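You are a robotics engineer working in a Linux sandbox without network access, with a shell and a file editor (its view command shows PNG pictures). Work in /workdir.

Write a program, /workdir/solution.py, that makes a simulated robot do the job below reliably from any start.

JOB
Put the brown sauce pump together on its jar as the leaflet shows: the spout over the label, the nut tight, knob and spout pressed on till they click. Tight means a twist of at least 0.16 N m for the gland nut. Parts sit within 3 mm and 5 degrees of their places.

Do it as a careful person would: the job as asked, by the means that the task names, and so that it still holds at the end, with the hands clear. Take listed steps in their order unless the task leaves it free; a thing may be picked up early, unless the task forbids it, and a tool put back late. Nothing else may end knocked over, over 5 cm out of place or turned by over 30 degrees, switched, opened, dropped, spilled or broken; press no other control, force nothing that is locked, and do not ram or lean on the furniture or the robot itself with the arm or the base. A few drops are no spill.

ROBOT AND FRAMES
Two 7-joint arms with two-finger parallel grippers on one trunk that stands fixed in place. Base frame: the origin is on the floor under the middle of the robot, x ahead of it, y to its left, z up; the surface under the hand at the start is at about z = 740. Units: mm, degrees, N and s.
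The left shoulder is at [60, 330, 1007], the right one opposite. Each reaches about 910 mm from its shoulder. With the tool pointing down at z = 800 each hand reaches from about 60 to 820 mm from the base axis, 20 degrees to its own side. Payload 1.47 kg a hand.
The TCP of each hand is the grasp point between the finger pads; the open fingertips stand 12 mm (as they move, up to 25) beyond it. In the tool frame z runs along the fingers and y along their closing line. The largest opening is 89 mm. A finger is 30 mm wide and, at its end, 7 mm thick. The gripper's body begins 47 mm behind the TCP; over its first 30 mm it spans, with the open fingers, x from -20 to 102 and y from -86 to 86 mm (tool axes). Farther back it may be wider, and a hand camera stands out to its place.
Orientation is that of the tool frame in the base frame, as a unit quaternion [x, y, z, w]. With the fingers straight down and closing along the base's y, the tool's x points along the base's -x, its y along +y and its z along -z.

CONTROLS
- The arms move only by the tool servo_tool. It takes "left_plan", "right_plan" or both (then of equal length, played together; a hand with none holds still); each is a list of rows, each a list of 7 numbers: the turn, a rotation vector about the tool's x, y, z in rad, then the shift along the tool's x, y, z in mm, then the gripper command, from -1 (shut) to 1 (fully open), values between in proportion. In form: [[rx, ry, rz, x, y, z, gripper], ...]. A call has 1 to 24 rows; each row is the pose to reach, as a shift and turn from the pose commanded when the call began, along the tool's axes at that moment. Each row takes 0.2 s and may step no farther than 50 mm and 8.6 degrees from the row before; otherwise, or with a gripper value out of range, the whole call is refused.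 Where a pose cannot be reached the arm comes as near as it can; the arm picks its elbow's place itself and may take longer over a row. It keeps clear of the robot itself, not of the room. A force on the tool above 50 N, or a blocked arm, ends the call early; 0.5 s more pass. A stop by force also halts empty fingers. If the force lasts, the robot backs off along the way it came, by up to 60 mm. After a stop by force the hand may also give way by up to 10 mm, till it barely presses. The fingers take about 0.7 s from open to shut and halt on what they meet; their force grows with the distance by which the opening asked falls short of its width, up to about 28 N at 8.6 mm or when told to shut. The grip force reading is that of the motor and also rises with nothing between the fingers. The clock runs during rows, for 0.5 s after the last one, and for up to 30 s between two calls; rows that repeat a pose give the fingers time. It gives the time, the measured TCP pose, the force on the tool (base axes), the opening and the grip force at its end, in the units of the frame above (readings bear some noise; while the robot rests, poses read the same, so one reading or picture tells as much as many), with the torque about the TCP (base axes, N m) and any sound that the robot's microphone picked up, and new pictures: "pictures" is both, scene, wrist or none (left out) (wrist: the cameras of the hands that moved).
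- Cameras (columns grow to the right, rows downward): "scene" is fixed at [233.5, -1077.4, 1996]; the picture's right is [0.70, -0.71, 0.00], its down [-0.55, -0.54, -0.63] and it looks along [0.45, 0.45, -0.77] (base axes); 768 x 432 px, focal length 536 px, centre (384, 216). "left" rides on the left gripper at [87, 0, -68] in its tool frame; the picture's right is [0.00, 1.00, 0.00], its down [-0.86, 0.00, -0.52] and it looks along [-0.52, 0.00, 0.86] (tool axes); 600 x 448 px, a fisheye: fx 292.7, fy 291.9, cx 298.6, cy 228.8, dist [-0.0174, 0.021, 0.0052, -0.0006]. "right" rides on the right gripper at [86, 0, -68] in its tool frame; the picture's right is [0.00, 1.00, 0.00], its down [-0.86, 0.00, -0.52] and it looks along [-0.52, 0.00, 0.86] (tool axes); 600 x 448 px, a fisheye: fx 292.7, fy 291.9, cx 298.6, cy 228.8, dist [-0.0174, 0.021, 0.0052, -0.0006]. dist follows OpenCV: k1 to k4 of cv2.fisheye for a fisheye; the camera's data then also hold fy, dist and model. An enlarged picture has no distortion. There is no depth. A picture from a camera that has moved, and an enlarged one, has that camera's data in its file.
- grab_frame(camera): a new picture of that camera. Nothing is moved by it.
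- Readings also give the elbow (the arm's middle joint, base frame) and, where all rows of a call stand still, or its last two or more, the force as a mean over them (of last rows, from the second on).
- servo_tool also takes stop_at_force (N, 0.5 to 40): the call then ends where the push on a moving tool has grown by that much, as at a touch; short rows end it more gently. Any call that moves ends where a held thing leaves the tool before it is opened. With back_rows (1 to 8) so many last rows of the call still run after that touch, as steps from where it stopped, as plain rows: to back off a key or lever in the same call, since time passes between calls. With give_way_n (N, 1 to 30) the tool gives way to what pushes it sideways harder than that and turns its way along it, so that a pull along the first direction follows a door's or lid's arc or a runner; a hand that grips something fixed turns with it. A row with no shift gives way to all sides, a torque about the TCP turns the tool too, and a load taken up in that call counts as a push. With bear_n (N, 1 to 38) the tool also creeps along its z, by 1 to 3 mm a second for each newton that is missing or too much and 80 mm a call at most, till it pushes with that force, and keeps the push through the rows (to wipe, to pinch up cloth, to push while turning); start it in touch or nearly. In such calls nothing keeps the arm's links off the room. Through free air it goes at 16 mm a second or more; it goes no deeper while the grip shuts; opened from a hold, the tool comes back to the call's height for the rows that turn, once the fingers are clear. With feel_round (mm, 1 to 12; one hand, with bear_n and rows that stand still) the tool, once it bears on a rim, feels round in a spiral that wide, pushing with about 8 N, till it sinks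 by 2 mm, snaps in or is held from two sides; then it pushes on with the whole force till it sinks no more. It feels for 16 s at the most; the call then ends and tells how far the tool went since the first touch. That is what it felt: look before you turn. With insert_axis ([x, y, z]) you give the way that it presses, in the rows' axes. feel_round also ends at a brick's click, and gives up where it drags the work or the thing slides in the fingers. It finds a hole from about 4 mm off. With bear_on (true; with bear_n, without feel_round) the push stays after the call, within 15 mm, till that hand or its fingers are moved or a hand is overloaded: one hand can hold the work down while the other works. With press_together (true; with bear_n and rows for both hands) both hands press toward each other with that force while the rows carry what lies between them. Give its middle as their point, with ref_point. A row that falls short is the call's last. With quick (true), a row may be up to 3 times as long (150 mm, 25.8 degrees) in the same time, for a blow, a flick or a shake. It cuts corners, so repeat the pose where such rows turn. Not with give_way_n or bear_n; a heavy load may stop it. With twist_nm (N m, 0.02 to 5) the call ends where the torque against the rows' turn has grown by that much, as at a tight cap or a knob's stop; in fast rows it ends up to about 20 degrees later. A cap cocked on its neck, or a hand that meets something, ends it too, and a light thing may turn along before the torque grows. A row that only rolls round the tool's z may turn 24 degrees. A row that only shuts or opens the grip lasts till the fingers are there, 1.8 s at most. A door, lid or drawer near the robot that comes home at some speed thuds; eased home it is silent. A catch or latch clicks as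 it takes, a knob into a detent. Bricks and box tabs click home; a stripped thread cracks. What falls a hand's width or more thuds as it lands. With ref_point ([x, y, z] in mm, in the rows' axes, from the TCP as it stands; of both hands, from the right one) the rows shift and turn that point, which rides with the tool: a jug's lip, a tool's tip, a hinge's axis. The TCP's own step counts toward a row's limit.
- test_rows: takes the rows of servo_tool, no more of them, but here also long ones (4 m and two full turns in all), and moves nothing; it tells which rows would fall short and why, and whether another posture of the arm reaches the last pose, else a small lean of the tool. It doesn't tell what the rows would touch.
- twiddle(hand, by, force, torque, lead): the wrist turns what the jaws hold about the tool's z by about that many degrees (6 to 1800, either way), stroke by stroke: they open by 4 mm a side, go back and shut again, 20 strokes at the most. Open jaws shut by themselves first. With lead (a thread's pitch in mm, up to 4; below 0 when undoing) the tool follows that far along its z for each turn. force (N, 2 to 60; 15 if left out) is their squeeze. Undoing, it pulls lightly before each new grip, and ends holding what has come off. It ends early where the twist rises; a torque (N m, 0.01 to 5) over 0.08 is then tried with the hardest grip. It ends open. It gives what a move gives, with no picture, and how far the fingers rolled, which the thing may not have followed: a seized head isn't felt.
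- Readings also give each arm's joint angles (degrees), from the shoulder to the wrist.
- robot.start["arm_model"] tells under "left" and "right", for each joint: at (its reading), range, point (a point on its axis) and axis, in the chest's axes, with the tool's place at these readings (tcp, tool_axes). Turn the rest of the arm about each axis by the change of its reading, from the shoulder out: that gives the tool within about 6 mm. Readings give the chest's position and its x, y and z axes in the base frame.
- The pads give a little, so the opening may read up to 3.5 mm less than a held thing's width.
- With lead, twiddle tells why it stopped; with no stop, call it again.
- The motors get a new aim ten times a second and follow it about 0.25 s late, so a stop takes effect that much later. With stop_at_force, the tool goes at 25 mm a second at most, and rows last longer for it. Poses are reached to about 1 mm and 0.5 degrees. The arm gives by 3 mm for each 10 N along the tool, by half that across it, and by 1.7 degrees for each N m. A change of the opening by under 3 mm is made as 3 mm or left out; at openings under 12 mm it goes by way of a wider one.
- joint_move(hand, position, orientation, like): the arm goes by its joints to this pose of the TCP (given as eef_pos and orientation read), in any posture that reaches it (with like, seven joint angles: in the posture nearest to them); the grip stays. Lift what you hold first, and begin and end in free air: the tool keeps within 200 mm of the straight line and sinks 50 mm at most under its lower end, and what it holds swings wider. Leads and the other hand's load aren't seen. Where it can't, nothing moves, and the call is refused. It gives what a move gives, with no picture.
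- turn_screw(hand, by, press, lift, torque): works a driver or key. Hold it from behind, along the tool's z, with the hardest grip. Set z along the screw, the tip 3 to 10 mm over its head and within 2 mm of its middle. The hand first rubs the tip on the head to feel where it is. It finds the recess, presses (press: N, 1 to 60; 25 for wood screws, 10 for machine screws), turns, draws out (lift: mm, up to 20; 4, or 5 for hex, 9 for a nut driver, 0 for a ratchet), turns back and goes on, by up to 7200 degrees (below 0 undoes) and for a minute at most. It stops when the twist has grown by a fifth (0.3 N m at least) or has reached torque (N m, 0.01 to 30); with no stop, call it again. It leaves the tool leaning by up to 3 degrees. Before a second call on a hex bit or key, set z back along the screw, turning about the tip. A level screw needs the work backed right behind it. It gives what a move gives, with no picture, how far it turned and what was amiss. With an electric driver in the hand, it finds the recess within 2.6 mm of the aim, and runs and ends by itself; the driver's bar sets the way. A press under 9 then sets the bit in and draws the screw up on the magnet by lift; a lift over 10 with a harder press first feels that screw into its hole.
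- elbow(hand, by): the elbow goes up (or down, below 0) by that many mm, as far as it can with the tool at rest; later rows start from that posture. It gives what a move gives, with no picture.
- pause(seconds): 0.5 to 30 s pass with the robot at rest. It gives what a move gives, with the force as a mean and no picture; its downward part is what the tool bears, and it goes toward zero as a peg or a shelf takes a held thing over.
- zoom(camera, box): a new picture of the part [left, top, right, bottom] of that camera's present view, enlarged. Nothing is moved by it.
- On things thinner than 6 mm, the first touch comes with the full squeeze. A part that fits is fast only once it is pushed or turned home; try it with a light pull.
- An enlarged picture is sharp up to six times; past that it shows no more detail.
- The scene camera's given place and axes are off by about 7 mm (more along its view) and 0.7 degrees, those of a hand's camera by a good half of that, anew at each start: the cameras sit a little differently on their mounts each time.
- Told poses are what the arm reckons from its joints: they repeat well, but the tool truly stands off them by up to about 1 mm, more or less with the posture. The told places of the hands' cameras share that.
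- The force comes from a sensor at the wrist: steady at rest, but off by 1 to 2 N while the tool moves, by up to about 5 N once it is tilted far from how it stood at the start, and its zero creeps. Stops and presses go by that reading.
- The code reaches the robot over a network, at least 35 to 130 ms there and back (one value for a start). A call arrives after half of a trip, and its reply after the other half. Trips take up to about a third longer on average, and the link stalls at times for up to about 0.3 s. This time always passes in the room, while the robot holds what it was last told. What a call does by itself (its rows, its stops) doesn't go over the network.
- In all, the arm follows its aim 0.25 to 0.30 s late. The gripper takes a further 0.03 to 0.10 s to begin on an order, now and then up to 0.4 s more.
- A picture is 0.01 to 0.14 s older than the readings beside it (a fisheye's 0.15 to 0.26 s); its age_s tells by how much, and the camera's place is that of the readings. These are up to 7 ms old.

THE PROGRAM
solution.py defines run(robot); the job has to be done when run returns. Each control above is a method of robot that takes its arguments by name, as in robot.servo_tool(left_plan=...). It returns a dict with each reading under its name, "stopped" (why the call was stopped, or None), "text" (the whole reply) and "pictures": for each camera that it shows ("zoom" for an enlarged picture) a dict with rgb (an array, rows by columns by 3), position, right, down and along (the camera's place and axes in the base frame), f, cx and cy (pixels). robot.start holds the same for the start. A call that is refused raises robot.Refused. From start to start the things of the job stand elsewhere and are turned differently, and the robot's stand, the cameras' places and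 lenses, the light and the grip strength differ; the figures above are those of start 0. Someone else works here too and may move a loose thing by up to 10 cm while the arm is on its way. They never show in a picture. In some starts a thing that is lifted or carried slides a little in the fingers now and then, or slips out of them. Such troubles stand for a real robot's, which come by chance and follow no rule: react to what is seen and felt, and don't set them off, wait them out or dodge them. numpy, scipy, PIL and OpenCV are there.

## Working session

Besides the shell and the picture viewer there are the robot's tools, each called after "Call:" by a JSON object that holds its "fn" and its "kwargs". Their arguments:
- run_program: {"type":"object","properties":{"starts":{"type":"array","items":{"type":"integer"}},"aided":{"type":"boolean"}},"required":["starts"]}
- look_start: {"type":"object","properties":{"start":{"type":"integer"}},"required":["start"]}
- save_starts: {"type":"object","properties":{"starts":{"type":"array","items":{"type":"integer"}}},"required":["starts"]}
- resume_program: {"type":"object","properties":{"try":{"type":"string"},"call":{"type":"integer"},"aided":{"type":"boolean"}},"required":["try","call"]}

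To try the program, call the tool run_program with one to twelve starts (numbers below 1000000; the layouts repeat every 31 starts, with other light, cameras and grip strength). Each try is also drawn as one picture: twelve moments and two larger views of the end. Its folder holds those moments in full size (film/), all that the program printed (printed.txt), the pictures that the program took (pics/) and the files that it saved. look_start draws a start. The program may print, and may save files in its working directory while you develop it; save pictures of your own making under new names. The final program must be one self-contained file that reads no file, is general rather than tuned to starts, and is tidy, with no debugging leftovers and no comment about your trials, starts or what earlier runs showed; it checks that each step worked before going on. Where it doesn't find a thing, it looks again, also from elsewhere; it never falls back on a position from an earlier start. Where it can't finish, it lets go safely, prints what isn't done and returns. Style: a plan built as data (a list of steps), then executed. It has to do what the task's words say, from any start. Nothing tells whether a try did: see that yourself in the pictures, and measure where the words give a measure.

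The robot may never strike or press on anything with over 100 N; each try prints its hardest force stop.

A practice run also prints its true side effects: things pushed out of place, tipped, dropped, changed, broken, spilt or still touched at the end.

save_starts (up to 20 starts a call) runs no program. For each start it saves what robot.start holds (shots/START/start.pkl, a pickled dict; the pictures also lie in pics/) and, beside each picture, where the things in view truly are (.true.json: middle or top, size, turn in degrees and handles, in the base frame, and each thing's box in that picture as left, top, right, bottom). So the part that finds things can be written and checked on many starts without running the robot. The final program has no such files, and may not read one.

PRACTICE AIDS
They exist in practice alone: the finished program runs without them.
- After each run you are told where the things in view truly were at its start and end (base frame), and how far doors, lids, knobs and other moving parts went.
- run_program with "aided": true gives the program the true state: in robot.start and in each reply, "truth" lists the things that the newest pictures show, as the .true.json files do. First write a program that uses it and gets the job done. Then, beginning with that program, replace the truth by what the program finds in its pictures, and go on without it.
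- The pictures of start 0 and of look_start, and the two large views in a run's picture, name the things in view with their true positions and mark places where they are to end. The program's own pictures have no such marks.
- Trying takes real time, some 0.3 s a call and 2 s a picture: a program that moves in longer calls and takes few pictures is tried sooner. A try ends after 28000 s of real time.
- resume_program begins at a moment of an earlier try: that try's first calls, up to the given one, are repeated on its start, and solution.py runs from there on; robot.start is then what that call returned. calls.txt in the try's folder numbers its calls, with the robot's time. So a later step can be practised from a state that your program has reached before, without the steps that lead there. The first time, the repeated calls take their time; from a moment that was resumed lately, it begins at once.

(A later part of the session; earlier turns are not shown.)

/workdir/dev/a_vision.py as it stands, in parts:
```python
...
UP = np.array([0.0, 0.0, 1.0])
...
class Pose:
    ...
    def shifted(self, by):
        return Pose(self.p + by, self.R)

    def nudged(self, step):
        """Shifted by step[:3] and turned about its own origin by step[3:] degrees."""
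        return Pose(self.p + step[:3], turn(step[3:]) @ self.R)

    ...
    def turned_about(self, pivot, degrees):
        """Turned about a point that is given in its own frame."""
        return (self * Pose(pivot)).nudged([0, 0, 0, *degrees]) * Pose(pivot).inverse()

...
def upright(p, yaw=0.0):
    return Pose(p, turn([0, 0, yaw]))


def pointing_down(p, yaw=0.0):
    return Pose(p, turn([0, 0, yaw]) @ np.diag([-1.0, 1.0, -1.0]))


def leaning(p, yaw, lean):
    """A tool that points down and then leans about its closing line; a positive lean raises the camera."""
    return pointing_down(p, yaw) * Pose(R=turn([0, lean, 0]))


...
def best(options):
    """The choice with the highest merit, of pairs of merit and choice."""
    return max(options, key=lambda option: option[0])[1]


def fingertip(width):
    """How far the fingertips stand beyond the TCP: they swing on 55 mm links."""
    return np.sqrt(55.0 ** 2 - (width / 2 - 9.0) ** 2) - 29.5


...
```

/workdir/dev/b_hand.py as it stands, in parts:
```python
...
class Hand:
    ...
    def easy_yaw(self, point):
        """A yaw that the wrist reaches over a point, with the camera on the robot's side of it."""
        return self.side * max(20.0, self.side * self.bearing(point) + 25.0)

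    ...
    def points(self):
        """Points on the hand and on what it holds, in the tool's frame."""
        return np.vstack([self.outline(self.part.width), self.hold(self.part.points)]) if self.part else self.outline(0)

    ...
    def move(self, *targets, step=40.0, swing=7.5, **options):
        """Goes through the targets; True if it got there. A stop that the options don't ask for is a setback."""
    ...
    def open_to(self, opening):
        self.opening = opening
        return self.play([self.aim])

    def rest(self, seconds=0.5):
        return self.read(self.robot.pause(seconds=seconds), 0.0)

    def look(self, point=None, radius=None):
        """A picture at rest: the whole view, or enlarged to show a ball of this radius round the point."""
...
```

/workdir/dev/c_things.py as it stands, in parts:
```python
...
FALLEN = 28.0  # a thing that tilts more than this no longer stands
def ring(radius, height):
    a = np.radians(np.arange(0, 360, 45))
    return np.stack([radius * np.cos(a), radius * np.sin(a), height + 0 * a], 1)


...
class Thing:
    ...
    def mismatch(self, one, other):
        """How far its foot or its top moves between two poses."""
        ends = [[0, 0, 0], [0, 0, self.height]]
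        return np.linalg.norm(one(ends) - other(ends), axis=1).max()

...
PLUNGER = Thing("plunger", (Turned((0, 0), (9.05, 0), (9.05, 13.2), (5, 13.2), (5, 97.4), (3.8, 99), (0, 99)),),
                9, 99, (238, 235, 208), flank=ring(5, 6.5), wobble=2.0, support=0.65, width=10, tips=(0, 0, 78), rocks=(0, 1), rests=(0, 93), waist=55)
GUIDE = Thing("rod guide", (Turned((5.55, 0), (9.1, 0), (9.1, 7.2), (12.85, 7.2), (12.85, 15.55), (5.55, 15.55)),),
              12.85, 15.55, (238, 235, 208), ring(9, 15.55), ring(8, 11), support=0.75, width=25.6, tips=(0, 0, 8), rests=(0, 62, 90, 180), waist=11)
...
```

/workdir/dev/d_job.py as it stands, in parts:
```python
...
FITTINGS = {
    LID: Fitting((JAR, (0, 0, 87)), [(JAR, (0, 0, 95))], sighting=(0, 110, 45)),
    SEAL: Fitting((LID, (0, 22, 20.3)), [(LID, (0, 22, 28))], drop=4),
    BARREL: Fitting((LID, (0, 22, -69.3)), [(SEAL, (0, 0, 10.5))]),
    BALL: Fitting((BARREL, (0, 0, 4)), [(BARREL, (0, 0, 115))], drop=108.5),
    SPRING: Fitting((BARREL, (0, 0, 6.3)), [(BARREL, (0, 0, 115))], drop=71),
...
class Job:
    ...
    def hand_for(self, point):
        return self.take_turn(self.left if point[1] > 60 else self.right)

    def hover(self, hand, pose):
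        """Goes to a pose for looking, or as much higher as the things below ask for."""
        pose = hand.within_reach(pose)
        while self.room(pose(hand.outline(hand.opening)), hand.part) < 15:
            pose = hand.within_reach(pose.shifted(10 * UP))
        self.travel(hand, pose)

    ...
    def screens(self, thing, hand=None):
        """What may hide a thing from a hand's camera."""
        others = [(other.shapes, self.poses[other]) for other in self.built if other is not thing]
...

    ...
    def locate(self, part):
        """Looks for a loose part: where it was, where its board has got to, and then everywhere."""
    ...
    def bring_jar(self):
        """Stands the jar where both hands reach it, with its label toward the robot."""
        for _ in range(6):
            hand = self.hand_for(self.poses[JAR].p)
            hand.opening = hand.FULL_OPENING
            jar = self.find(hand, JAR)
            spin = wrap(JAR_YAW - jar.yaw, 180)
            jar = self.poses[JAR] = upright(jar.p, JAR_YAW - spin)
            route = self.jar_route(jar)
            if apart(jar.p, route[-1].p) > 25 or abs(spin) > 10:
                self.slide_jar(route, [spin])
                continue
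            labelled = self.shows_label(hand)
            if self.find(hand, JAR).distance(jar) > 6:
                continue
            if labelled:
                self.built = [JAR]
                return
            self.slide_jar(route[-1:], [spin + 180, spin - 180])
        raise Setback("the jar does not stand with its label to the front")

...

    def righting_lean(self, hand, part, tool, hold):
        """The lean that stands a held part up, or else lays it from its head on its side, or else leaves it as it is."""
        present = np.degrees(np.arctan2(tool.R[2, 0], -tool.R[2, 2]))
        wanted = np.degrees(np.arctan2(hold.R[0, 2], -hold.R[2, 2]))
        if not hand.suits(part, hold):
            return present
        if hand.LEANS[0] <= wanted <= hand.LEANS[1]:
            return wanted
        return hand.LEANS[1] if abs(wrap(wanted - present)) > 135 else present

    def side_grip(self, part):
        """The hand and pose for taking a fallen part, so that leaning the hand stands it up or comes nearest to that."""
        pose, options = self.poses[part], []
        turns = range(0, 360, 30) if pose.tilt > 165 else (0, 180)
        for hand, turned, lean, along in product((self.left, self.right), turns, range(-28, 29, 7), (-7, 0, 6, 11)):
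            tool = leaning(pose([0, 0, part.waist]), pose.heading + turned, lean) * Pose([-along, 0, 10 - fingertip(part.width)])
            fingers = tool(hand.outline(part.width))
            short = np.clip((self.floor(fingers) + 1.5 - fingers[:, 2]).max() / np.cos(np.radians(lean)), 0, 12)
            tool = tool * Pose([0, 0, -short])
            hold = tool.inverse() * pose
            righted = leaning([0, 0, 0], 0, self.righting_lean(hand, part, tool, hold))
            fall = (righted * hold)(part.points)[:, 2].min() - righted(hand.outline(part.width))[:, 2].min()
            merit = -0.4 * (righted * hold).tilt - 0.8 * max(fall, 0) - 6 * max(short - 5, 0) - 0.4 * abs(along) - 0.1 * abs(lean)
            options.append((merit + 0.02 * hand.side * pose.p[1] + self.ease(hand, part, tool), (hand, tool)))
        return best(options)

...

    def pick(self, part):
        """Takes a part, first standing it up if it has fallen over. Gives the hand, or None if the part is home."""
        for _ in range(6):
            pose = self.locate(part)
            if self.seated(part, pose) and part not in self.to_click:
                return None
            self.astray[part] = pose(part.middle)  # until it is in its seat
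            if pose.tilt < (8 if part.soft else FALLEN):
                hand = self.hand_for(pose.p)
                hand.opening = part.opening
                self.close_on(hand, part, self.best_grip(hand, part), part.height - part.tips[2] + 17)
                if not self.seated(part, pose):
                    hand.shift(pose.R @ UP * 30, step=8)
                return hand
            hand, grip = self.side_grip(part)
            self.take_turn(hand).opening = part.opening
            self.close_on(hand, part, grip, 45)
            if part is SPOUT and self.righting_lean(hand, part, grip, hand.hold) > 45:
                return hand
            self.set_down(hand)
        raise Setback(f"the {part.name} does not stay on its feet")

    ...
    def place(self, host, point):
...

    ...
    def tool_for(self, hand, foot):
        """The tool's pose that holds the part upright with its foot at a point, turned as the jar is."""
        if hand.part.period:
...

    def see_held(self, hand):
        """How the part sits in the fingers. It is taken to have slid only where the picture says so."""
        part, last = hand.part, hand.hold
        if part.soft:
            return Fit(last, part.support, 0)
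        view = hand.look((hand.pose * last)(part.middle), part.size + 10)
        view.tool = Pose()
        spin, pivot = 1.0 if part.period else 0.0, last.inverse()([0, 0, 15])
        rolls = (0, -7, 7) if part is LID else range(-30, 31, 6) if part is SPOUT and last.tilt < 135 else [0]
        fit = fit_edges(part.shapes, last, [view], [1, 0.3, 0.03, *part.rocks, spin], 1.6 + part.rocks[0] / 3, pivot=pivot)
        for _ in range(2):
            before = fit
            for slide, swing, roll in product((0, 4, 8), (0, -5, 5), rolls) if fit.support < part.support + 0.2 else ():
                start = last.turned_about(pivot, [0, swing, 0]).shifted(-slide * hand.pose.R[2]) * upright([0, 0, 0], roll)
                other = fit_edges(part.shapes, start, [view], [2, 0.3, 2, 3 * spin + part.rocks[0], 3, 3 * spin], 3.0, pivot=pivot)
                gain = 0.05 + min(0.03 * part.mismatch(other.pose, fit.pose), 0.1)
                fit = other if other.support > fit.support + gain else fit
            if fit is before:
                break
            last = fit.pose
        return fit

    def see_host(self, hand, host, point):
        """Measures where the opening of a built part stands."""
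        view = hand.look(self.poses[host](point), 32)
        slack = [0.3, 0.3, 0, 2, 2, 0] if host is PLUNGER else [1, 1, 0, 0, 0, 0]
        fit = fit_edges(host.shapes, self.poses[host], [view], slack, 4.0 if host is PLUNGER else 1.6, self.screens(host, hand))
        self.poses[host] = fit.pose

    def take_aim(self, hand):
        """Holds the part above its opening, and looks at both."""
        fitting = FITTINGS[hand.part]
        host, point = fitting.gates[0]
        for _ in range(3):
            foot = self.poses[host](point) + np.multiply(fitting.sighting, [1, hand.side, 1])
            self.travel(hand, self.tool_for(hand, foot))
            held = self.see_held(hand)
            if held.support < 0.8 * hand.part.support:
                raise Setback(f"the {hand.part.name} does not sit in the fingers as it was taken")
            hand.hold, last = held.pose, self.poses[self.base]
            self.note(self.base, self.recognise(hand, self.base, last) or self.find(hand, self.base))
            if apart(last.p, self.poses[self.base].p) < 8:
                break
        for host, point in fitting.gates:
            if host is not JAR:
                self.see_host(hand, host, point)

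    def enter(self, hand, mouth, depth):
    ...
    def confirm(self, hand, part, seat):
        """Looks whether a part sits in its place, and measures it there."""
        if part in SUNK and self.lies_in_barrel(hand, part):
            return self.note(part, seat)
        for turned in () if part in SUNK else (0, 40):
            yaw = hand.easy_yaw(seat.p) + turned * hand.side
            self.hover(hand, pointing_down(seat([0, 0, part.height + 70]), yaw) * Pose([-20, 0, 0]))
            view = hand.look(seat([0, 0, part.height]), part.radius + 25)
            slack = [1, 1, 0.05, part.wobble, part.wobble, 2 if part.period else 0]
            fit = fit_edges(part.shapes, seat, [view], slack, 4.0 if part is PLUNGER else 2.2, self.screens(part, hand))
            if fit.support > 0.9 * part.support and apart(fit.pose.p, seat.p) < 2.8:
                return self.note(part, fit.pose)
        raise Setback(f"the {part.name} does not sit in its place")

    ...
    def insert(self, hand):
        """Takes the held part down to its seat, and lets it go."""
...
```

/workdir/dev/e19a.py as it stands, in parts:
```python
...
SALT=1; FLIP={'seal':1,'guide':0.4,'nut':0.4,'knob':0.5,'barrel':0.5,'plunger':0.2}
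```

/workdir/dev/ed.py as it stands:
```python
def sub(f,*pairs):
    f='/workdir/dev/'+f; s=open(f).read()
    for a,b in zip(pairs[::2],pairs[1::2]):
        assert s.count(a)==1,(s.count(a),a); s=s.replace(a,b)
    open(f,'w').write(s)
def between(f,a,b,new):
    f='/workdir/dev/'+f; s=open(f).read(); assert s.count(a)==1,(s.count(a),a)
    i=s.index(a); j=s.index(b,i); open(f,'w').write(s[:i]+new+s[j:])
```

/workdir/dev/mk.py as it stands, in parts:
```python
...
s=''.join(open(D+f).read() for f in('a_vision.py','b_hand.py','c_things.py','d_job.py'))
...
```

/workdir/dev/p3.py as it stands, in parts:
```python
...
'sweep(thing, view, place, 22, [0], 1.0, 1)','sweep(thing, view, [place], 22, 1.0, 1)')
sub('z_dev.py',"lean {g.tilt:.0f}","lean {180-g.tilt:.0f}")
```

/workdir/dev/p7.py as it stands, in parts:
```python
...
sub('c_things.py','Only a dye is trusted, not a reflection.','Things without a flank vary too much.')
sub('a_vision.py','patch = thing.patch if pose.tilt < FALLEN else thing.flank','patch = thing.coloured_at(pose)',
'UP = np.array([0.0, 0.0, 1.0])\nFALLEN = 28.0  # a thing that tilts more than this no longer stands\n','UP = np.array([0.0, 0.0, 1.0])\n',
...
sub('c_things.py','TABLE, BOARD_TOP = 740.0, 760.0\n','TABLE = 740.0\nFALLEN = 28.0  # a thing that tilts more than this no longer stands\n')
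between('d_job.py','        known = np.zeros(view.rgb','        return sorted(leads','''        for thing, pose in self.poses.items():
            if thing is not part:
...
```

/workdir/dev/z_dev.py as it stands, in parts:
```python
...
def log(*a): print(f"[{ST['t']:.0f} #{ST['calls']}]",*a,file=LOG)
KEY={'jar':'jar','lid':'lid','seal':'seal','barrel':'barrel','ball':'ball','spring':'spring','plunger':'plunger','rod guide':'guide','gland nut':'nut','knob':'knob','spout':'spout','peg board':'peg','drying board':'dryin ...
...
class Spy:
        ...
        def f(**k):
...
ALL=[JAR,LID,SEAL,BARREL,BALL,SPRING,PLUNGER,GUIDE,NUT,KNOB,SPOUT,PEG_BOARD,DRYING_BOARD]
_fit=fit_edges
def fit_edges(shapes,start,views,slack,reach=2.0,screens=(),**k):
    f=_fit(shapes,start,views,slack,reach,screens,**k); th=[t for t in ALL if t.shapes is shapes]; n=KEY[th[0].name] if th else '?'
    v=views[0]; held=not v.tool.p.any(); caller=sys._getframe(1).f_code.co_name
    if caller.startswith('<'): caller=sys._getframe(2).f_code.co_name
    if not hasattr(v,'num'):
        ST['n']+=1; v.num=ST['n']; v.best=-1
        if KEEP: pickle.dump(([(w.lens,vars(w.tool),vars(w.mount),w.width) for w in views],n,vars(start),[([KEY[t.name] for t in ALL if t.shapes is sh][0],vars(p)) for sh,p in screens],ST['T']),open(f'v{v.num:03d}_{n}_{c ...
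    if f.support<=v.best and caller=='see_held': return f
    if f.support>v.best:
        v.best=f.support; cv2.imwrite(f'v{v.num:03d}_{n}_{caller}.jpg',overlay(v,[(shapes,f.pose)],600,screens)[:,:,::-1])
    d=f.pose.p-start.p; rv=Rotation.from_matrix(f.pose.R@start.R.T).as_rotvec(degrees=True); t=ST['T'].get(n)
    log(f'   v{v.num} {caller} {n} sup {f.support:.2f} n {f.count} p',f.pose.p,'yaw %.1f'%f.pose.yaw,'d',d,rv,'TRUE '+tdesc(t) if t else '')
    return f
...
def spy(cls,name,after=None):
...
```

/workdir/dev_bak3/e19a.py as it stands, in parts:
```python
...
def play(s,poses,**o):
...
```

View /tmp/m.png

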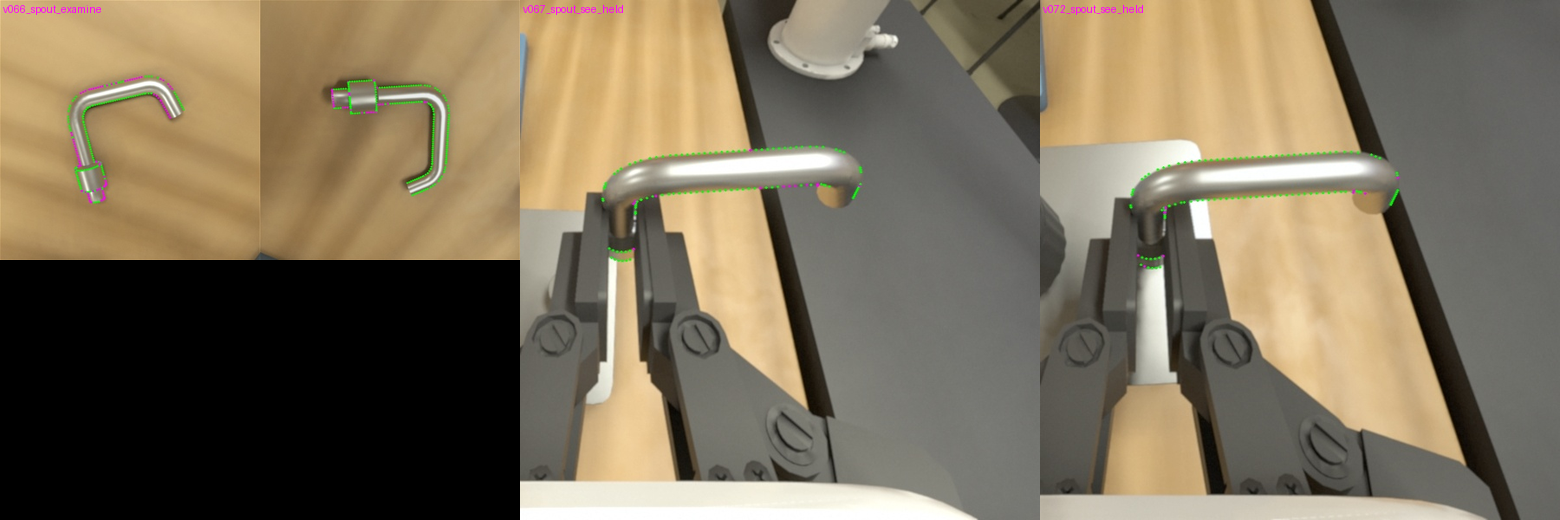

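```bash
cd /workdir/dev; cat > /tmp/p2.py <<'EOF'
import sys; sys.path.insert(0,'/workdir/dev')
from ed import *
D='d_job.py'
between(D,"        for _ in range(2):\n            before = fit","    def take_aim",'''        for _ in range(2):
            if fit.support > part.support + 0.2:
                break
            starts = [last.turned_about(pivot, [0, swing, 0]).shifted(-slide * hand.pose.R[2]) * upright([0, 0, 0], roll)
                      for slide, swing, roll in product((0, 4, 8), (0, -5, 5), rolls)]
            slack = [2, 0.3, 2, 3 * spin + part.rocks[0], 3, 3 * spin]
            other = plainest(fit_edges(part.shapes, start, [view], slack, 3.0, pivot=pivot) for start in starts)
            if other.support < fit.support + 0.05 + min(0.03 * part.mismatch(other.pose, fit.pose), 0.1):
                break
            fit, last = other, other.pose
        return fit

    def see_built(self, hand, part, pose, point, radius):
        """The fit of a built part round one of its points. The rod may lean any way till the guide holds it."""
        view = hand.look(pose(point), radius)
        starts, slack = [pose], [1, 1, 0.05, part.wobble, part.wobble, 2 if part.period else 0]
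        if part is PLUNGER:
            leans = [np.zeros(3)] if GUIDE in self.built else [np.zeros(3), *ring(3.5, 0)]
            starts, slack = [self.seat(part).nudged([0, 0, 0, *lean]) for lean in leans], [0.5, 0.5, 0, 2, 2, 0]
        return plainest(fit_edges(part.shapes, start, [view], slack, 2.5 if part is PLUNGER else 2.0, self.screens(part, hand))
                        for start in starts)

''')
sub(D,"""                self.see_host(hand, host, point)
""","""                self.poses[host] = self.see_built(hand, host, self.poses[host], point, 32).pose
""",
"""            view = hand.look(seat([0, 0, part.height]), part.radius + 25)
            slack = [1, 1, 0.05, part.wobble, part.wobble, 2 if part.period else 0]
            fit = fit_edges(part.shapes, seat, [view], slack, 4.0 if part is PLUNGER else 2.2, self.screens(part, hand))
""","""            fit = self.see_built(hand, part, seat, [0, 0, part.height], part.radius + 25)
""",
"def righting_lean(self, hand, part, tool, hold):","def righting_lean(self, hand, part, tool, hold, slack=3.0):",
"if hand.LEANS[0] <= wanted <= hand.LEANS[1]:","if hand.LEANS[0] - slack <= wanted <= hand.LEANS[1] + slack:",
"righted = leaning([0, 0, 0], 0, self.righting_lean(hand, part, tool, hold))","righted = leaning([0, 0, 0], 0, self.righting_lean(hand, part, tool, hold, slack=1.0))",
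"""    def pick(self, part):""","""    def tamp(self, part):
        \"\"\"Presses with shut fingers across a ring that lies askew in its seat.\"\"\"
        seat, pose = self.seat(part), self.poses[part]
        hand = self.hand_for(seat.p)
        hand.opening = 0
        yaw = hand.easy_yaw(seat.p) + hand.side * (hand.side * (pose.heading - hand.easy_yaw(seat.p)) % 180)
        tool = pointing_down((seat.p + pose.p) / 2 * [1, 1, 0] + UP * (seat.p[2] + part.height + fingertip(0)), yaw)
        self.hover(hand, tool.shifted(40 * UP))
        hand.move(tool.shifted(-2 * UP), step=2.5, stop_at_force=8)
        hand.move(tool.shifted(40 * UP), step=15)

    def pick(self, part):""",
"""        for _ in range(6):
            pose = self.locate(part)""","""        for number in range(6):
            pose = self.locate(part)""",
"""            if pose.tilt < (8 if part.soft else FALLEN):""","""            if part.soft and not number and part.mismatch(pose, self.seat(part)) < 11:
                self.tamp(part)
                continue
            if pose.tilt < (8 if part.soft else FALLEN):""")
sub('a_vision.py',"""def fit_edges(shapes""",'''def plainest(fits):
    """The fit that the pictures bear out best."""
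    return max(fits, key=lambda fit: fit.count * (fit.support - 0.4))


def fit_edges(shapes''')
sub('z_dev.py',"if f.support<=v.best and caller=='see_held': return f","if f.support<=v.best and caller in('see_held','see_built','plainest'): return f")
EOF
python3 /tmp/p2.py; grep -n "def see_held" -A42 d_job.py | head -60; cat e19.py
```

```text
606:    def see_held(self, hand):
607-        """How the part sits in the fingers. It is taken to have slid only where the picture says so."""
608-        part, last = hand.part, hand.hold
609-        if part.soft:
610-            return Fit(last, part.support, 0)
611-        view = hand.look((hand.pose * last)(part.middle), part.size + 10)
612-        view.tool = Pose()
613-        spin, pivot = 1.0 if part.period else 0.0, last.inverse()([0, 0, 15])
614-        rolls = (0, -7, 7) if part is LID else range(-30, 31, 6) if part is SPOUT and last.tilt < 135 else [0]
615-        fit = fit_edges(part.shapes, last, [view], [1, 0.3, 0.03, *part.rocks, spin], 1.6 + part.rocks[0] / 3, pivot=pivot)
616-        for _ in range(2):
617-            if fit.support > part.support + 0.2:
618-                break
619-            starts = [last.turned_about(pivot, [0, swing, 0]).shifted(-slide * hand.pose.R[2]) * upright([0, 0, 0], roll)
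620-                      for slide, swing, roll in product((0, 4, 8), (0, -5, 5), rolls)]
621-            slack = [2, 0.3, 2, 3 * spin + part.rocks[0], 3, 3 * spin]
622-            other = plainest(fit_edges(part.shapes, start, [view], slack, 3.0, pivot=pivot) for start in starts)
623-            if other.support < fit.support + 0.05 + min(0.03 * part.mismatch(other.pose, fit.pose), 0.1):
624-                break
625-            fit, last = other, other.pose
626-        return fit
627-
628-    def see_built(self, hand, part, pose, point, radius):
629-        """The fit of a built part round one of its points. The rod may lean any way till the guide holds it."""
630-        view = hand.look(pose(point), radius)
631-        starts, slack = [pose], [1, 1, 0.05, part.wobble, part.wobble, 2 if part.period else 0]
632-        if part is PLUNGER:
633-            leans = [np.zeros(3)] if GUIDE in self.built else [np.zeros(3), *ring(3.5, 0)]
634-            starts, slack = [self.seat(part).nudged([0, 0, 0, *lean]) for lean in leans], [0.5, 0.5, 0, 2, 2, 0]
635-        return plainest(fit_edges(part.shapes, start, [view], slack, 2.5 if part is PLUNGER else 2.0, self.screens(part, hand))
636-                        for start in starts)
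637-
638-    def take_aim(self, hand):
639-        """Holds the part above its opening, and looks at both."""
640-        fitting = FITTINGS[hand.part]
641-        host, point = fitting.gates[0]
642-        for _ in range(3):
643-            foot = self.poses[host](point) + np.multiply(fitting.sighting, [1, hand.side, 1])
644-            self.travel(hand, self.tool_for(hand, foot))
645-            held = self.see_held(hand)
646-            if held.support < 0.8 * hand.part.support:
647-                raise Setback(f"the {hand.part.name} does not sit in the fingers as it was taken")
648-            hand.hold, last = held.pose, self.poses[self.base]
DROPS={}
_play=Hand.play
def play(s,poses,**o):
    if not DROPS:
        rng=np.random.default_rng(int(s.robot.start['pictures']['scene']['rgb'].sum())+SALT); DROPS['x']=0
        for t in ALL[1:11]:
            d=rng.uniform(25,430); u=rng.uniform()
            if u<SHARE.get(KEY[t.name],SHARE.get('*',0)): DROPS[t.name]=d
        log('DROPS',DROPS)
    n=s.part.name if s.part else None
    if n in DROPS and not o:
        for i,(a,b) in enumerate(zip([s.aim]+poses,poses)):
            DROPS[n]-=np.linalg.norm(a.p-b.p)
            if DROPS[n]<0:
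                del DROPS[n]; k=max(0,i-10)
                if k: _play(s,poses[:k])
                steps=[s.aim.inverse()*p for p in poses[k:i+3]]; g=2*(s.part.opening)/89-1
                rows=[[*Rotation.from_matrix(q.R).as_rotvec().tolist(),*q.p.tolist(),-1 if j+k<i else g] for j,q in enumerate(steps)]
                s.read(s.robot.servo_tool(**{s.name+'_plan':rows}),1.0); s.opening=s.part.opening; _play(s,[s.aim]); s.opening=0
                log('!! DROPPED',n,(s.pose*s.hold).p); return _play(s,[s.aim])
    return _play(s,poses,**o)
Hand.play=play
```

```bash
cd /workdir/dev; python3 - <<'EOF'
from ed import *
sub('d_job.py',"""        starts, slack = [pose], [1, 1, 0.05, part.wobble, part.wobble, 2 if part.period else 0]
""","""        starts, slack = [pose], [1, 1, 0.05, part.wobble, part.wobble, 2 if part.period and radius > part.radius else 0]
""")
sub('z_dev.py',"    if not hasattr(v,'num'):","    if caller=='plainest': caller=sys._getframe(3).f_code.co_name\n    if not hasattr(v,'num'):")
EOF
cat > e32.py <<'EOF'
LATE={}
_aim=Job.take_aim
def take_aim(s,hand):
    _aim(s,hand); part=hand.part
    if not LATE:
        rng=np.random.default_rng(int(s.robot.start['pictures']['scene']['rgb'].sum())+SALT); LATE['x']=0
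        for t in ALL[1:11]:
            a=rng.uniform(0,6.3); r=rng.uniform(*RAD); h=rng.uniform(*HEI)
            if rng.uniform()<SHARE.get(KEY[t.name],SHARE.get('*',0)): LATE[t.name]=np.array([r*np.cos(a),r*np.sin(a),h])
        log('LATE',LATE)
    if part.name in LATE:
        off=LATE.pop(part.name); mouth=s.place(*FITTINGS[part].gates[0])
        hand.move(s.tool_for(hand,mouth.p+off+25*UP)); hand.move(s.tool_for(hand,mouth.p+off))
        hand.open_to(part.opening); hand.rest(1); hand.play([hand.aim.shifted(UP*k) for k in (20,40)]); hand.open_to(0)
        log('!! DROPPED',part.name,off); hand.move(hand.aim)
Job.take_aim=take_aim
spy(Job,'tamp',lambda s,r,p:'')
EOF
(cat e32.py; echo "SALT=1; RAD=(1,5); HEI=(1,12); SHARE={'seal':1}") > e19a.py; cd ..; python3 dev/mk.py keep=0 upto=5 tail=e19a.py
```

```text
(no output)
```

Call:
{"fn": "run_program", "kwargs": {"starts": [0,1,2,3,4,5,6,7], "aided": true}}

```text
start 0: the program ran to its end; ended at 294 s after 188 calls; force stops 0; side effects: none; picture: runs/047_start0/film.png
truly, at the start (base frame, mm): brown sauce jar middle [571.0, 136.0, 787.0], turned 135.0 degrees; sauce pump lid middle [647.0, 371.0, 774.0], turned -92.0 degrees; barrel seal middle [467.0, -86.0, 765.0], turned -76.0 degrees; pump barrel middle [448.0, 404.0, 797.0], turned 165.0 degrees; valve ball middle [511.0, 345.0, 774.0], turned -92.0 degrees; pump spring middle [594.0, -183.0, 790.0], turned -76.0 degrees; pump plunger middle [682.0, -162.0, 795.0], turned -76.0 degrees; rod guide middle [484.0, -154.0, 768.0], turned -76.0 degrees; gland nut middle [545.0, -87.0, 780.0], turned -76.0 degrees; plunger knob middle [505.0, -219.0, 774.0], turned -76.0 degrees; pump spout middle [630.0, -61.0, 784.0],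 turned -76.0 degrees; blue peg board middle [581.0, -130.0, 761.0], turned -76.0 degrees; blue drying board middle [602.0, 392.0, 754.0], turned -92.0 degrees
truly, at the end (base frame, mm): brown sauce jar middle [395.0, 45.0, 787.0], turned -90.0 degrees; sauce pump lid middle [396.0, 46.0, 841.0], turned -90.0 degrees; barrel seal middle [418.0, 46.0, 852.0], turned -76.0 degrees; pump barrel middle [448.0, 404.0, 797.0], turned 165.0 degrees; valve ball middle [511.0, 345.0, 774.0], turned -92.0 degrees; pump spring middle [594.0, -183.0, 790.0], turned -76.0 degrees; pump plunger middle [682.0, -162.0, 795.0], turned -76.0 degrees; rod guide middle [484.0, -154.0, 768.0], turned -76.0 degrees; gland nut middle [545.0, -87.0, 780.0], turned -76.0 degrees; plunger knob middle [505.0, -219.0, 774.0], turned -76.0 degrees; pump spout middle [630.0, -61.0, 784.0], turned -76.0 degrees; blue peg board middle [581.0, -130.0, 761.0], turned -76.0 degrees; blue drying board middle [602.0, 392.0, 754.0], turned -92.0 degrees
put the seal in the neck: the seal has slipped out of the fingers
The pump is put together.

start 1: the program ran to its end; ended at 1073 s after 693 calls; force stops 0; side effects: none; picture: runs/047_start1/film.png
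truly, at the start (base frame, mm): brown sauce jar middle [544.0, 160.0, 787.0], turned 84.0 degrees; sauce pump lid middle [609.0, 362.0, 774.0], turned -114.0 degrees; barrel seal middle [487.0, -17.0, 765.0], turned -81.0 degrees; pump barrel middle [442.0, 483.0, 797.0], turned 52.0 degrees; valve ball middle [473.0, 389.0, 774.0], turned -114.0 degrees; pump spring middle [605.0, -124.0, 790.0], turned -81.0 degrees; pump plunger middle [694.0, -110.0, 795.0], turned -81.0 degrees; rod guide middle [498.0, -86.0, 768.0], turned -81.0 degrees; gland nut middle [564.0, -24.0, 780.0], turned -81.0 degrees; plunger knob middle [514.0, -152.0, 774.0], turned -81.0 degrees; pump spout middle [651.0, -5.0, 784.0], turned -81.0 degrees; blue peg board middle [597.0, -70.0, 761.0], turned -81.0 degrees
truly, at the end (base frame, mm): brown sauce jar middle [375.0, 105.0, 787.0], turned -90.0 degrees; sauce pump lid middle [376.0, 105.0, 841.0], turned -90.0 degrees; barrel seal middle [396.0, 103.0, 862.0], turned -40.0 degrees; pump barrel middle [442.0, 483.0, 797.0], turned 52.0 degrees; valve ball middle [473.0, 389.0, 774.0], turned -114.0 degrees; pump spring middle [605.0, -124.0, 790.0], turned -81.0 degrees; pump plunger middle [694.0, -110.0, 795.0], turned -81.0 degrees; rod guide middle [498.0, -86.0, 768.0], turned -81.0 degrees; gland nut middle [564.0, -24.0, 780.0], turned -81.0 degrees; plunger knob middle [514.0, -152.0, 774.0], turned -81.0 degrees; pump spout middle [651.0, -5.0, 784.0], turned -81.0 degrees; blue drying board middle [576.0, 399.0, 754.0], turned -114.0 degrees
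put the seal in the neck: the seal has slipped out of the fingers
put the seal in the neck: the seal is not to be seen
put the seal in the neck: the seal is not to be seen
put the seal in the neck: the seal is not to be seen
put the seal in the neck: the seal is not to be seen
put the seal in the neck: the seal is not to be seen
put the seal in the neck: the seal is not to be seen
put the seal in the neck: the seal is not to be seen
put the seal in the neck: the seal is not to be seen
put the seal in the neck: the seal is not to be seen
Not done: put the seal in the neck

start 2: the program ran to its end; ended at 1328 s after 819 calls; force stops 0; side effects: none; picture: runs/047_start2/film.png
truly, at the start (base frame, mm): brown sauce jar middle [648.0, 131.0, 787.0], turned 171.0 degrees; sauce pump lid middle [674.0, 333.0, 774.0], turned -91.0 degrees; barrel seal middle [521.0, -121.0, 765.0], turned -87.0 degrees; pump barrel middle [502.0, 480.0, 797.0], turned 62.0 degrees; valve ball middle [538.0, 306.0, 774.0], turned -91.0 degrees; pump spring middle [628.0, -241.0, 790.0], turned -87.0 degrees; pump plunger middle [718.0, -236.0, 795.0], turned -87.0 degrees; rod guide middle [525.0, -191.0, 768.0], turned -87.0 degrees; gland nut middle [597.0, -137.0, 780.0], turned -87.0 degrees; plunger knob middle [534.0, -259.0, 774.0], turned -87.0 degrees; pump spout middle [685.0, -127.0, 784.0], turned -87.0 degrees; blue peg board middle [625.0, -186.0, 761.0], turned -87.0 degrees; blue drying board middle [629.0, 354.0, 754.0], turned -91.0 degrees
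truly, at the end (base frame, mm): brown sauce jar middle [395.0, 36.0, 787.0], turned -90.0 degrees; sauce pump lid middle [396.0, 36.0, 841.0], turned -90.0 degrees; barrel seal middle [420.0, 40.0, 861.0], turned -58.0 degrees; pump barrel middle [502.0, 480.0, 797.0], turned 62.0 degrees; valve ball middle [538.0, 306.0, 774.0], turned -91.0 degrees; pump spring middle [628.0, -241.0, 790.0], turned -87.0 degrees; pump plunger middle [718.0, -236.0, 795.0], turned -87.0 degrees; rod guide middle [525.0, -191.0, 768.0], turned -87.0 degrees; gland nut middle [597.0, -137.0, 780.0], turned -87.0 degrees; plunger knob middle [534.0, -259.0, 774.0], turned -87.0 degrees; pump spout middle [685.0, -127.0, 784.0], turned -87.0 degrees; blue drying board middle [629.0, 354.0, 754.0], turned -91.0 degrees; blue peg board middle [625.0, -186.0, 761.0], turned -87.0 degrees
put the seal in the neck: the seal has slipped out of the fingers
put the seal in the neck: the seal is not to be seen
put the seal in the neck: the seal is not to be seen
put the seal in the neck: the seal is not to be seen
put the seal in the neck: the seal is not to be seen
put the seal in the neck: the seal is not to be seen
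put the seal in the neck: the seal is not to be seen
put the seal in the neck: the seal is not to be seen
put the seal in the neck: the seal is not to be seen
put the seal in the neck: the seal is not to be seen
Not done: put the seal in the neck

start 3: the program ran to its end; ended at 265 s after 168 calls; force stops 0; side effects: none; picture: runs/047_start3/film.png
truly, at the start (base frame, mm): brown sauce jar middle [671.0, 82.0, 787.0], turned -102.0 degrees; sauce pump lid middle [705.0, 330.0, 774.0], turned -90.0 degrees; barrel seal middle [516.0, -92.0, 765.0], turned -93.0 degrees; pump barrel middle [467.0, 352.0, 797.0], turned -116.0 degrees; valve ball middle [570.0, 300.0, 774.0], turned -90.0 degrees; pump spring middle [610.0, -221.0, 790.0], turned -93.0 degrees; pump plunger middle [700.0, -225.0, 795.0], turned -93.0 degrees; rod guide middle [513.0, -162.0, 768.0], turned -93.0 degrees; gland nut middle [590.0, -115.0, 780.0], turned -93.0 degrees; plunger knob middle [515.0, -230.0, 774.0], turned -93.0 degrees; pump spout middle [679.0, -114.0, 784.0], turned -93.0 degrees; blue peg board middle [613.0, -166.0, 761.0], turned -93.0 degrees
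truly, at the end (base frame, mm): brown sauce jar middle [393.0, 36.0, 787.0], turned -91.0 degrees; sauce pump lid middle [394.0, 37.0, 841.0], turned -91.0 degrees; barrel seal middle [416.0, 37.0, 852.0], turned -96.0 degrees; pump barrel middle [467.0, 352.0, 797.0], turned -116.0 degrees; valve ball middle [570.0, 300.0, 774.0], turned -90.0 degrees; pump spring middle [610.0, -221.0, 790.0], turned -93.0 degrees; pump plunger middle [700.0, -225.0, 795.0], turned -93.0 degrees; rod guide middle [513.0, -162.0, 768.0], turned -93.0 degrees; gland nut middle [590.0, -115.0, 780.0], turned -93.0 degrees; plunger knob middle [515.0, -230.0, 774.0], turned -93.0 degrees; pump spout middle [679.0, -114.0, 784.0], turned -93.0 degrees; blue peg board middle [613.0, -166.0, 761.0], turned -93.0 degrees; blue drying board middle [660.0, 350.0, 754.0], turned -90.0 degrees
put the seal in the neck: the seal has slipped out of the fingers
The pump is put together.

start 4: the program ran to its end; ended at 1205 s after 764 calls; force stops 0; side effects: none; picture: runs/047_start4/film.png
truly, at the start (base frame, mm): brown sauce jar middle [682.0, -28.0, 787.0], turned 95.0 degrees; sauce pump lid middle [705.0, 230.0, 774.0], turned -90.0 degrees; barrel seal middle [520.0, -154.0, 765.0], turned -88.0 degrees; pump barrel middle [376.0, 303.0, 797.0], turned 0.0 degrees; valve ball middle [570.0, 200.0, 774.0], turned -90.0 degrees; pump spring middle [625.0, -275.0, 790.0], turned -88.0 degrees; pump plunger middle [715.0, -271.0, 795.0], turned -88.0 degrees; rod guide middle [523.0, -224.0, 768.0], turned -88.0 degrees; gland nut middle [596.0, -171.0, 780.0], turned -88.0 degrees; plunger knob middle [531.0, -291.0, 774.0], turned -88.0 degrees;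 pump spout middle [684.0, -162.0, 784.0], turned -88.0 degrees; blue peg board middle [623.0, -220.0, 761.0], turned -88.0 degrees; blue drying board middle [660.0, 250.0, 754.0], turned -90.0 degrees
truly, at the end (base frame, mm): brown sauce jar middle [394.0, 37.0, 787.0], turned -89.0 degrees; sauce pump lid middle [394.0, 37.0, 841.0], turned -90.0 degrees; barrel seal middle [414.0, 33.0, 860.0], turned -47.0 degrees; pump barrel middle [376.0, 303.0, 797.0], turned 0.0 degrees; valve ball middle [570.0, 200.0, 774.0], turned -90.0 degrees; pump spring middle [625.0, -275.0, 790.0], turned -88.0 degrees; pump plunger middle [715.0, -271.0, 795.0], turned -88.0 degrees; rod guide middle [523.0, -224.0, 768.0], turned -88.0 degrees; gland nut middle [596.0, -171.0, 780.0], turned -88.0 degrees; plunger knob middle [531.0, -291.0, 774.0], turned -88.0 degrees; pump spout middle [684.0, -162.0, 784.0], turned -88.0 degrees; blue peg board middle [623.0, -220.0, 761.0], turned -88.0 degrees; blue drying board middle [660.0, 250.0, 754.0], turned -90.0 degrees
put the seal in the neck: the seal has slipped out of the fingers
put the seal in the neck: the seal is not to be seen
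put the seal in the neck: the seal is not to be seen
put the seal in the neck: the seal is not to be seen
put the seal in the neck: the seal is not to be seen
put the seal in the neck: the seal is not to be seen
put the seal in the neck: the seal is not to be seen
put the seal in the neck: the seal is not to be seen
put the seal in the neck: the seal is not to be seen
put the seal in the neck: the seal is not to be seen
Not done: put the seal in the neck

start 5: the program ran to its end; ended at 329 s after 211 calls; force stops 0; side effects: none; picture: runs/047_start5/film.png
truly, at the start (base frame, mm): brown sauce jar middle [649.0, -72.0, 787.0], turned 88.0 degrees; sauce pump lid middle [717.0, 170.0, 774.0], turned -71.0 degrees; barrel seal middle [564.0, -215.0, 765.0], turned -84.0 degrees; pump barrel middle [502.0, 249.0, 797.0], turned -52.0 degrees; valve ball middle [598.0, 99.0, 774.0], turned -71.0 degrees; pump spring middle [677.0, -328.0, 790.0], turned -84.0 degrees; pump plunger middle [766.0, -319.0, 795.0], turned -84.0 degrees; rod guide middle [571.0, -285.0, 768.0], turned -84.0 degrees; gland nut middle [641.0, -227.0, 780.0], turned -84.0 degrees; plunger knob middle [584.0, -352.0, 774.0], turned -84.0 degrees; pump spout middle [728.0, -212.0, 784.0], turned -84.0 degrees; blue drying board middle [668.0, 175.0, 754.0], turned -71.0 degrees; blue peg board middle [671.0, -274.0, 761.0], turned -84.0 degrees
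truly, at the end (base frame, mm): brown sauce jar middle [395.0, 35.0, 787.0], turned -90.0 degrees; sauce pump lid middle [396.0, 36.0, 841.0], turned -90.0 degrees; barrel seal middle [419.0, 36.0, 852.0], turned -92.0 degrees; pump barrel middle [502.0, 249.0, 797.0], turned -52.0 degrees; valve ball middle [598.0, 99.0, 774.0], turned -71.0 degrees; pump spring middle [677.0, -328.0, 790.0], turned -84.0 degrees; pump plunger middle [766.0, -319.0, 795.0], turned -84.0 degrees; rod guide middle [571.0, -285.0, 768.0], turned -84.0 degrees; gland nut middle [641.0, -227.0, 780.0], turned -84.0 degrees; plunger knob middle [584.0, -352.0, 774.0], turned -84.0 degrees; pump spout middle [728.0, -212.0, 784.0], turned -84.0 degrees; blue drying board middle [668.0, 175.0, 754.0], turned -71.0 degrees; blue peg board middle [671.0, -274.0, 761.0], turned -84.0 degrees
put the seal in the neck: the seal has slipped out of the fingers
The pump is put together.

start 6: the program ran to its end; ended at 1171 s after 732 calls; force stops 0; side effects: none; picture: runs/047_start6/film.png
truly, at the start (base frame, mm): brown sauce jar middle [554.0, 128.0, 787.0], turned 5.0 degrees; sauce pump lid middle [622.0, 316.0, 774.0], turned -97.0 degrees; barrel seal middle [486.0, -43.0, 765.0], turned -90.0 degrees; pump barrel middle [382.0, 401.0, 797.0], turned 178.0 degrees; valve ball middle [484.0, 302.0, 774.0], turned -97.0 degrees; pump spring middle [586.0, -168.0, 790.0], turned -90.0 degrees; pump plunger middle [676.0, -169.0, 795.0], turned -90.0 degrees; rod guide middle [486.0, -113.0, 768.0], turned -90.0 degrees; gland nut middle [561.0, -63.0, 780.0], turned -90.0 degrees; plunger knob middle [491.0, -181.0, 774.0], turned -90.0 degrees; pump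 spout middle [650.0, -59.0, 784.0], turned -90.0 degrees; blue peg board middle [586.0, -113.0, 761.0], turned -90.0 degrees; blue drying board middle [579.0, 341.0, 754.0], turned -97.0 degrees
truly, at the end (base frame, mm): brown sauce jar middle [384.0, 85.0, 787.0], turned -90.0 degrees; sauce pump lid middle [385.0, 85.0, 841.0], turned -90.0 degrees; barrel seal middle [405.0, 82.0, 862.0], turned -20.0 degrees; pump barrel middle [382.0, 401.0, 797.0], turned 178.0 degrees; valve ball middle [484.0, 302.0, 774.0], turned -97.0 degrees; pump spring middle [586.0, -168.0, 790.0], turned -90.0 degrees; pump plunger middle [676.0, -169.0, 795.0], turned -90.0 degrees; rod guide middle [486.0, -113.0, 768.0], turned -90.0 degrees; gland nut middle [561.0, -63.0, 780.0], turned -90.0 degrees; plunger knob middle [491.0, -181.0, 774.0], turned -90.0 degrees; pump spout middle [650.0, -59.0, 784.0], turned -90.0 degrees; blue drying board middle [579.0, 341.0, 754.0], turned -97.0 degrees
put the seal in the neck: the seal has slipped out of the fingers
put the seal in the neck: the seal is not to be seen
put the seal in the neck: the seal is not to be seen
put the seal in the neck: the seal is not to be seen
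put the seal in the neck: the seal is not to be seen
put the seal in the neck: the seal is not to be seen
put the seal in the neck: the seal is not to be seen
put the seal in the neck: the seal is not to be seen
put the seal in the neck: the seal is not to be seen
put the seal in the neck: the seal is not to be seen
Not done: put the seal in the neck

start 7: the program ran to its end; ended at 1222 s after 740 calls; force stops 0; side effects: none; picture: runs/047_start7/film.png
truly, at the start (base frame, mm): brown sauce jar middle [678.0, 175.0, 787.0], turned 158.0 degrees; sauce pump lid middle [705.0, 380.0, 774.0], turned -90.0 degrees; barrel seal middle [528.0, -26.0, 765.0], turned -91.0 degrees; pump barrel middle [534.0, 564.0, 797.0], turned 41.0 degrees; valve ball middle [570.0, 350.0, 774.0], turned -90.0 degrees; pump spring middle [626.0, -153.0, 790.0], turned -91.0 degrees; pump plunger middle [716.0, -155.0, 795.0], turned -91.0 degrees; rod guide middle [527.0, -96.0, 768.0], turned -91.0 degrees; gland nut middle [603.0, -48.0, 780.0], turned -91.0 degrees; plunger knob middle [531.0, -164.0, 774.0], turned -91.0 degrees; pump spout middle [691.0, -44.0, 784.0], turned -91.0 degrees; blue drying board middle [660.0, 400.0, 754.0], turned -90.0 degrees; blue peg board middle [627.0, -98.0, 761.0], turned -91.0 degrees
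truly, at the end (base frame, mm): brown sauce jar middle [375.0, 45.0, 787.0], turned -90.0 degrees; sauce pump lid middle [375.0, 46.0, 841.0], turned -91.0 degrees; barrel seal middle [394.0, 26.0, 753.0], turned -4.0 degrees; pump barrel middle [534.0, 564.0, 797.0], turned 41.0 degrees; valve ball middle [570.0, 350.0, 774.0], turned -90.0 degrees; pump spring middle [626.0, -153.0, 790.0], turned -91.0 degrees; pump plunger middle [716.0, -155.0, 795.0], turned -91.0 degrees; rod guide middle [527.0, -96.0, 768.0], turned -91.0 degrees; gland nut middle [603.0, -48.0, 780.0], turned -91.0 degrees; plunger knob middle [531.0, -164.0, 774.0], turned -91.0 degrees; pump spout middle [691.0, -44.0, 784.0], turned -91.0 degrees; blue drying board middle [660.0, 400.0, 754.0], turned -90.0 degrees
put the seal in the neck: the seal has slipped out of the fingers
put the seal in the neck: the fingers missed the seal
put the seal in the neck: the seal is not to be seen
put the seal in the neck: the seal is not to be seen
put the seal in the neck: the seal is not to be seen
put the seal in the neck: the seal is not to be seen
put the seal in the neck: the seal is not to be seen
put the seal in the neck: the seal is not to be seen
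put the seal in the neck: the seal is not to be seen
put the seal in the neck: the seal is not to be seen
Not done: put the seal in the neck
```

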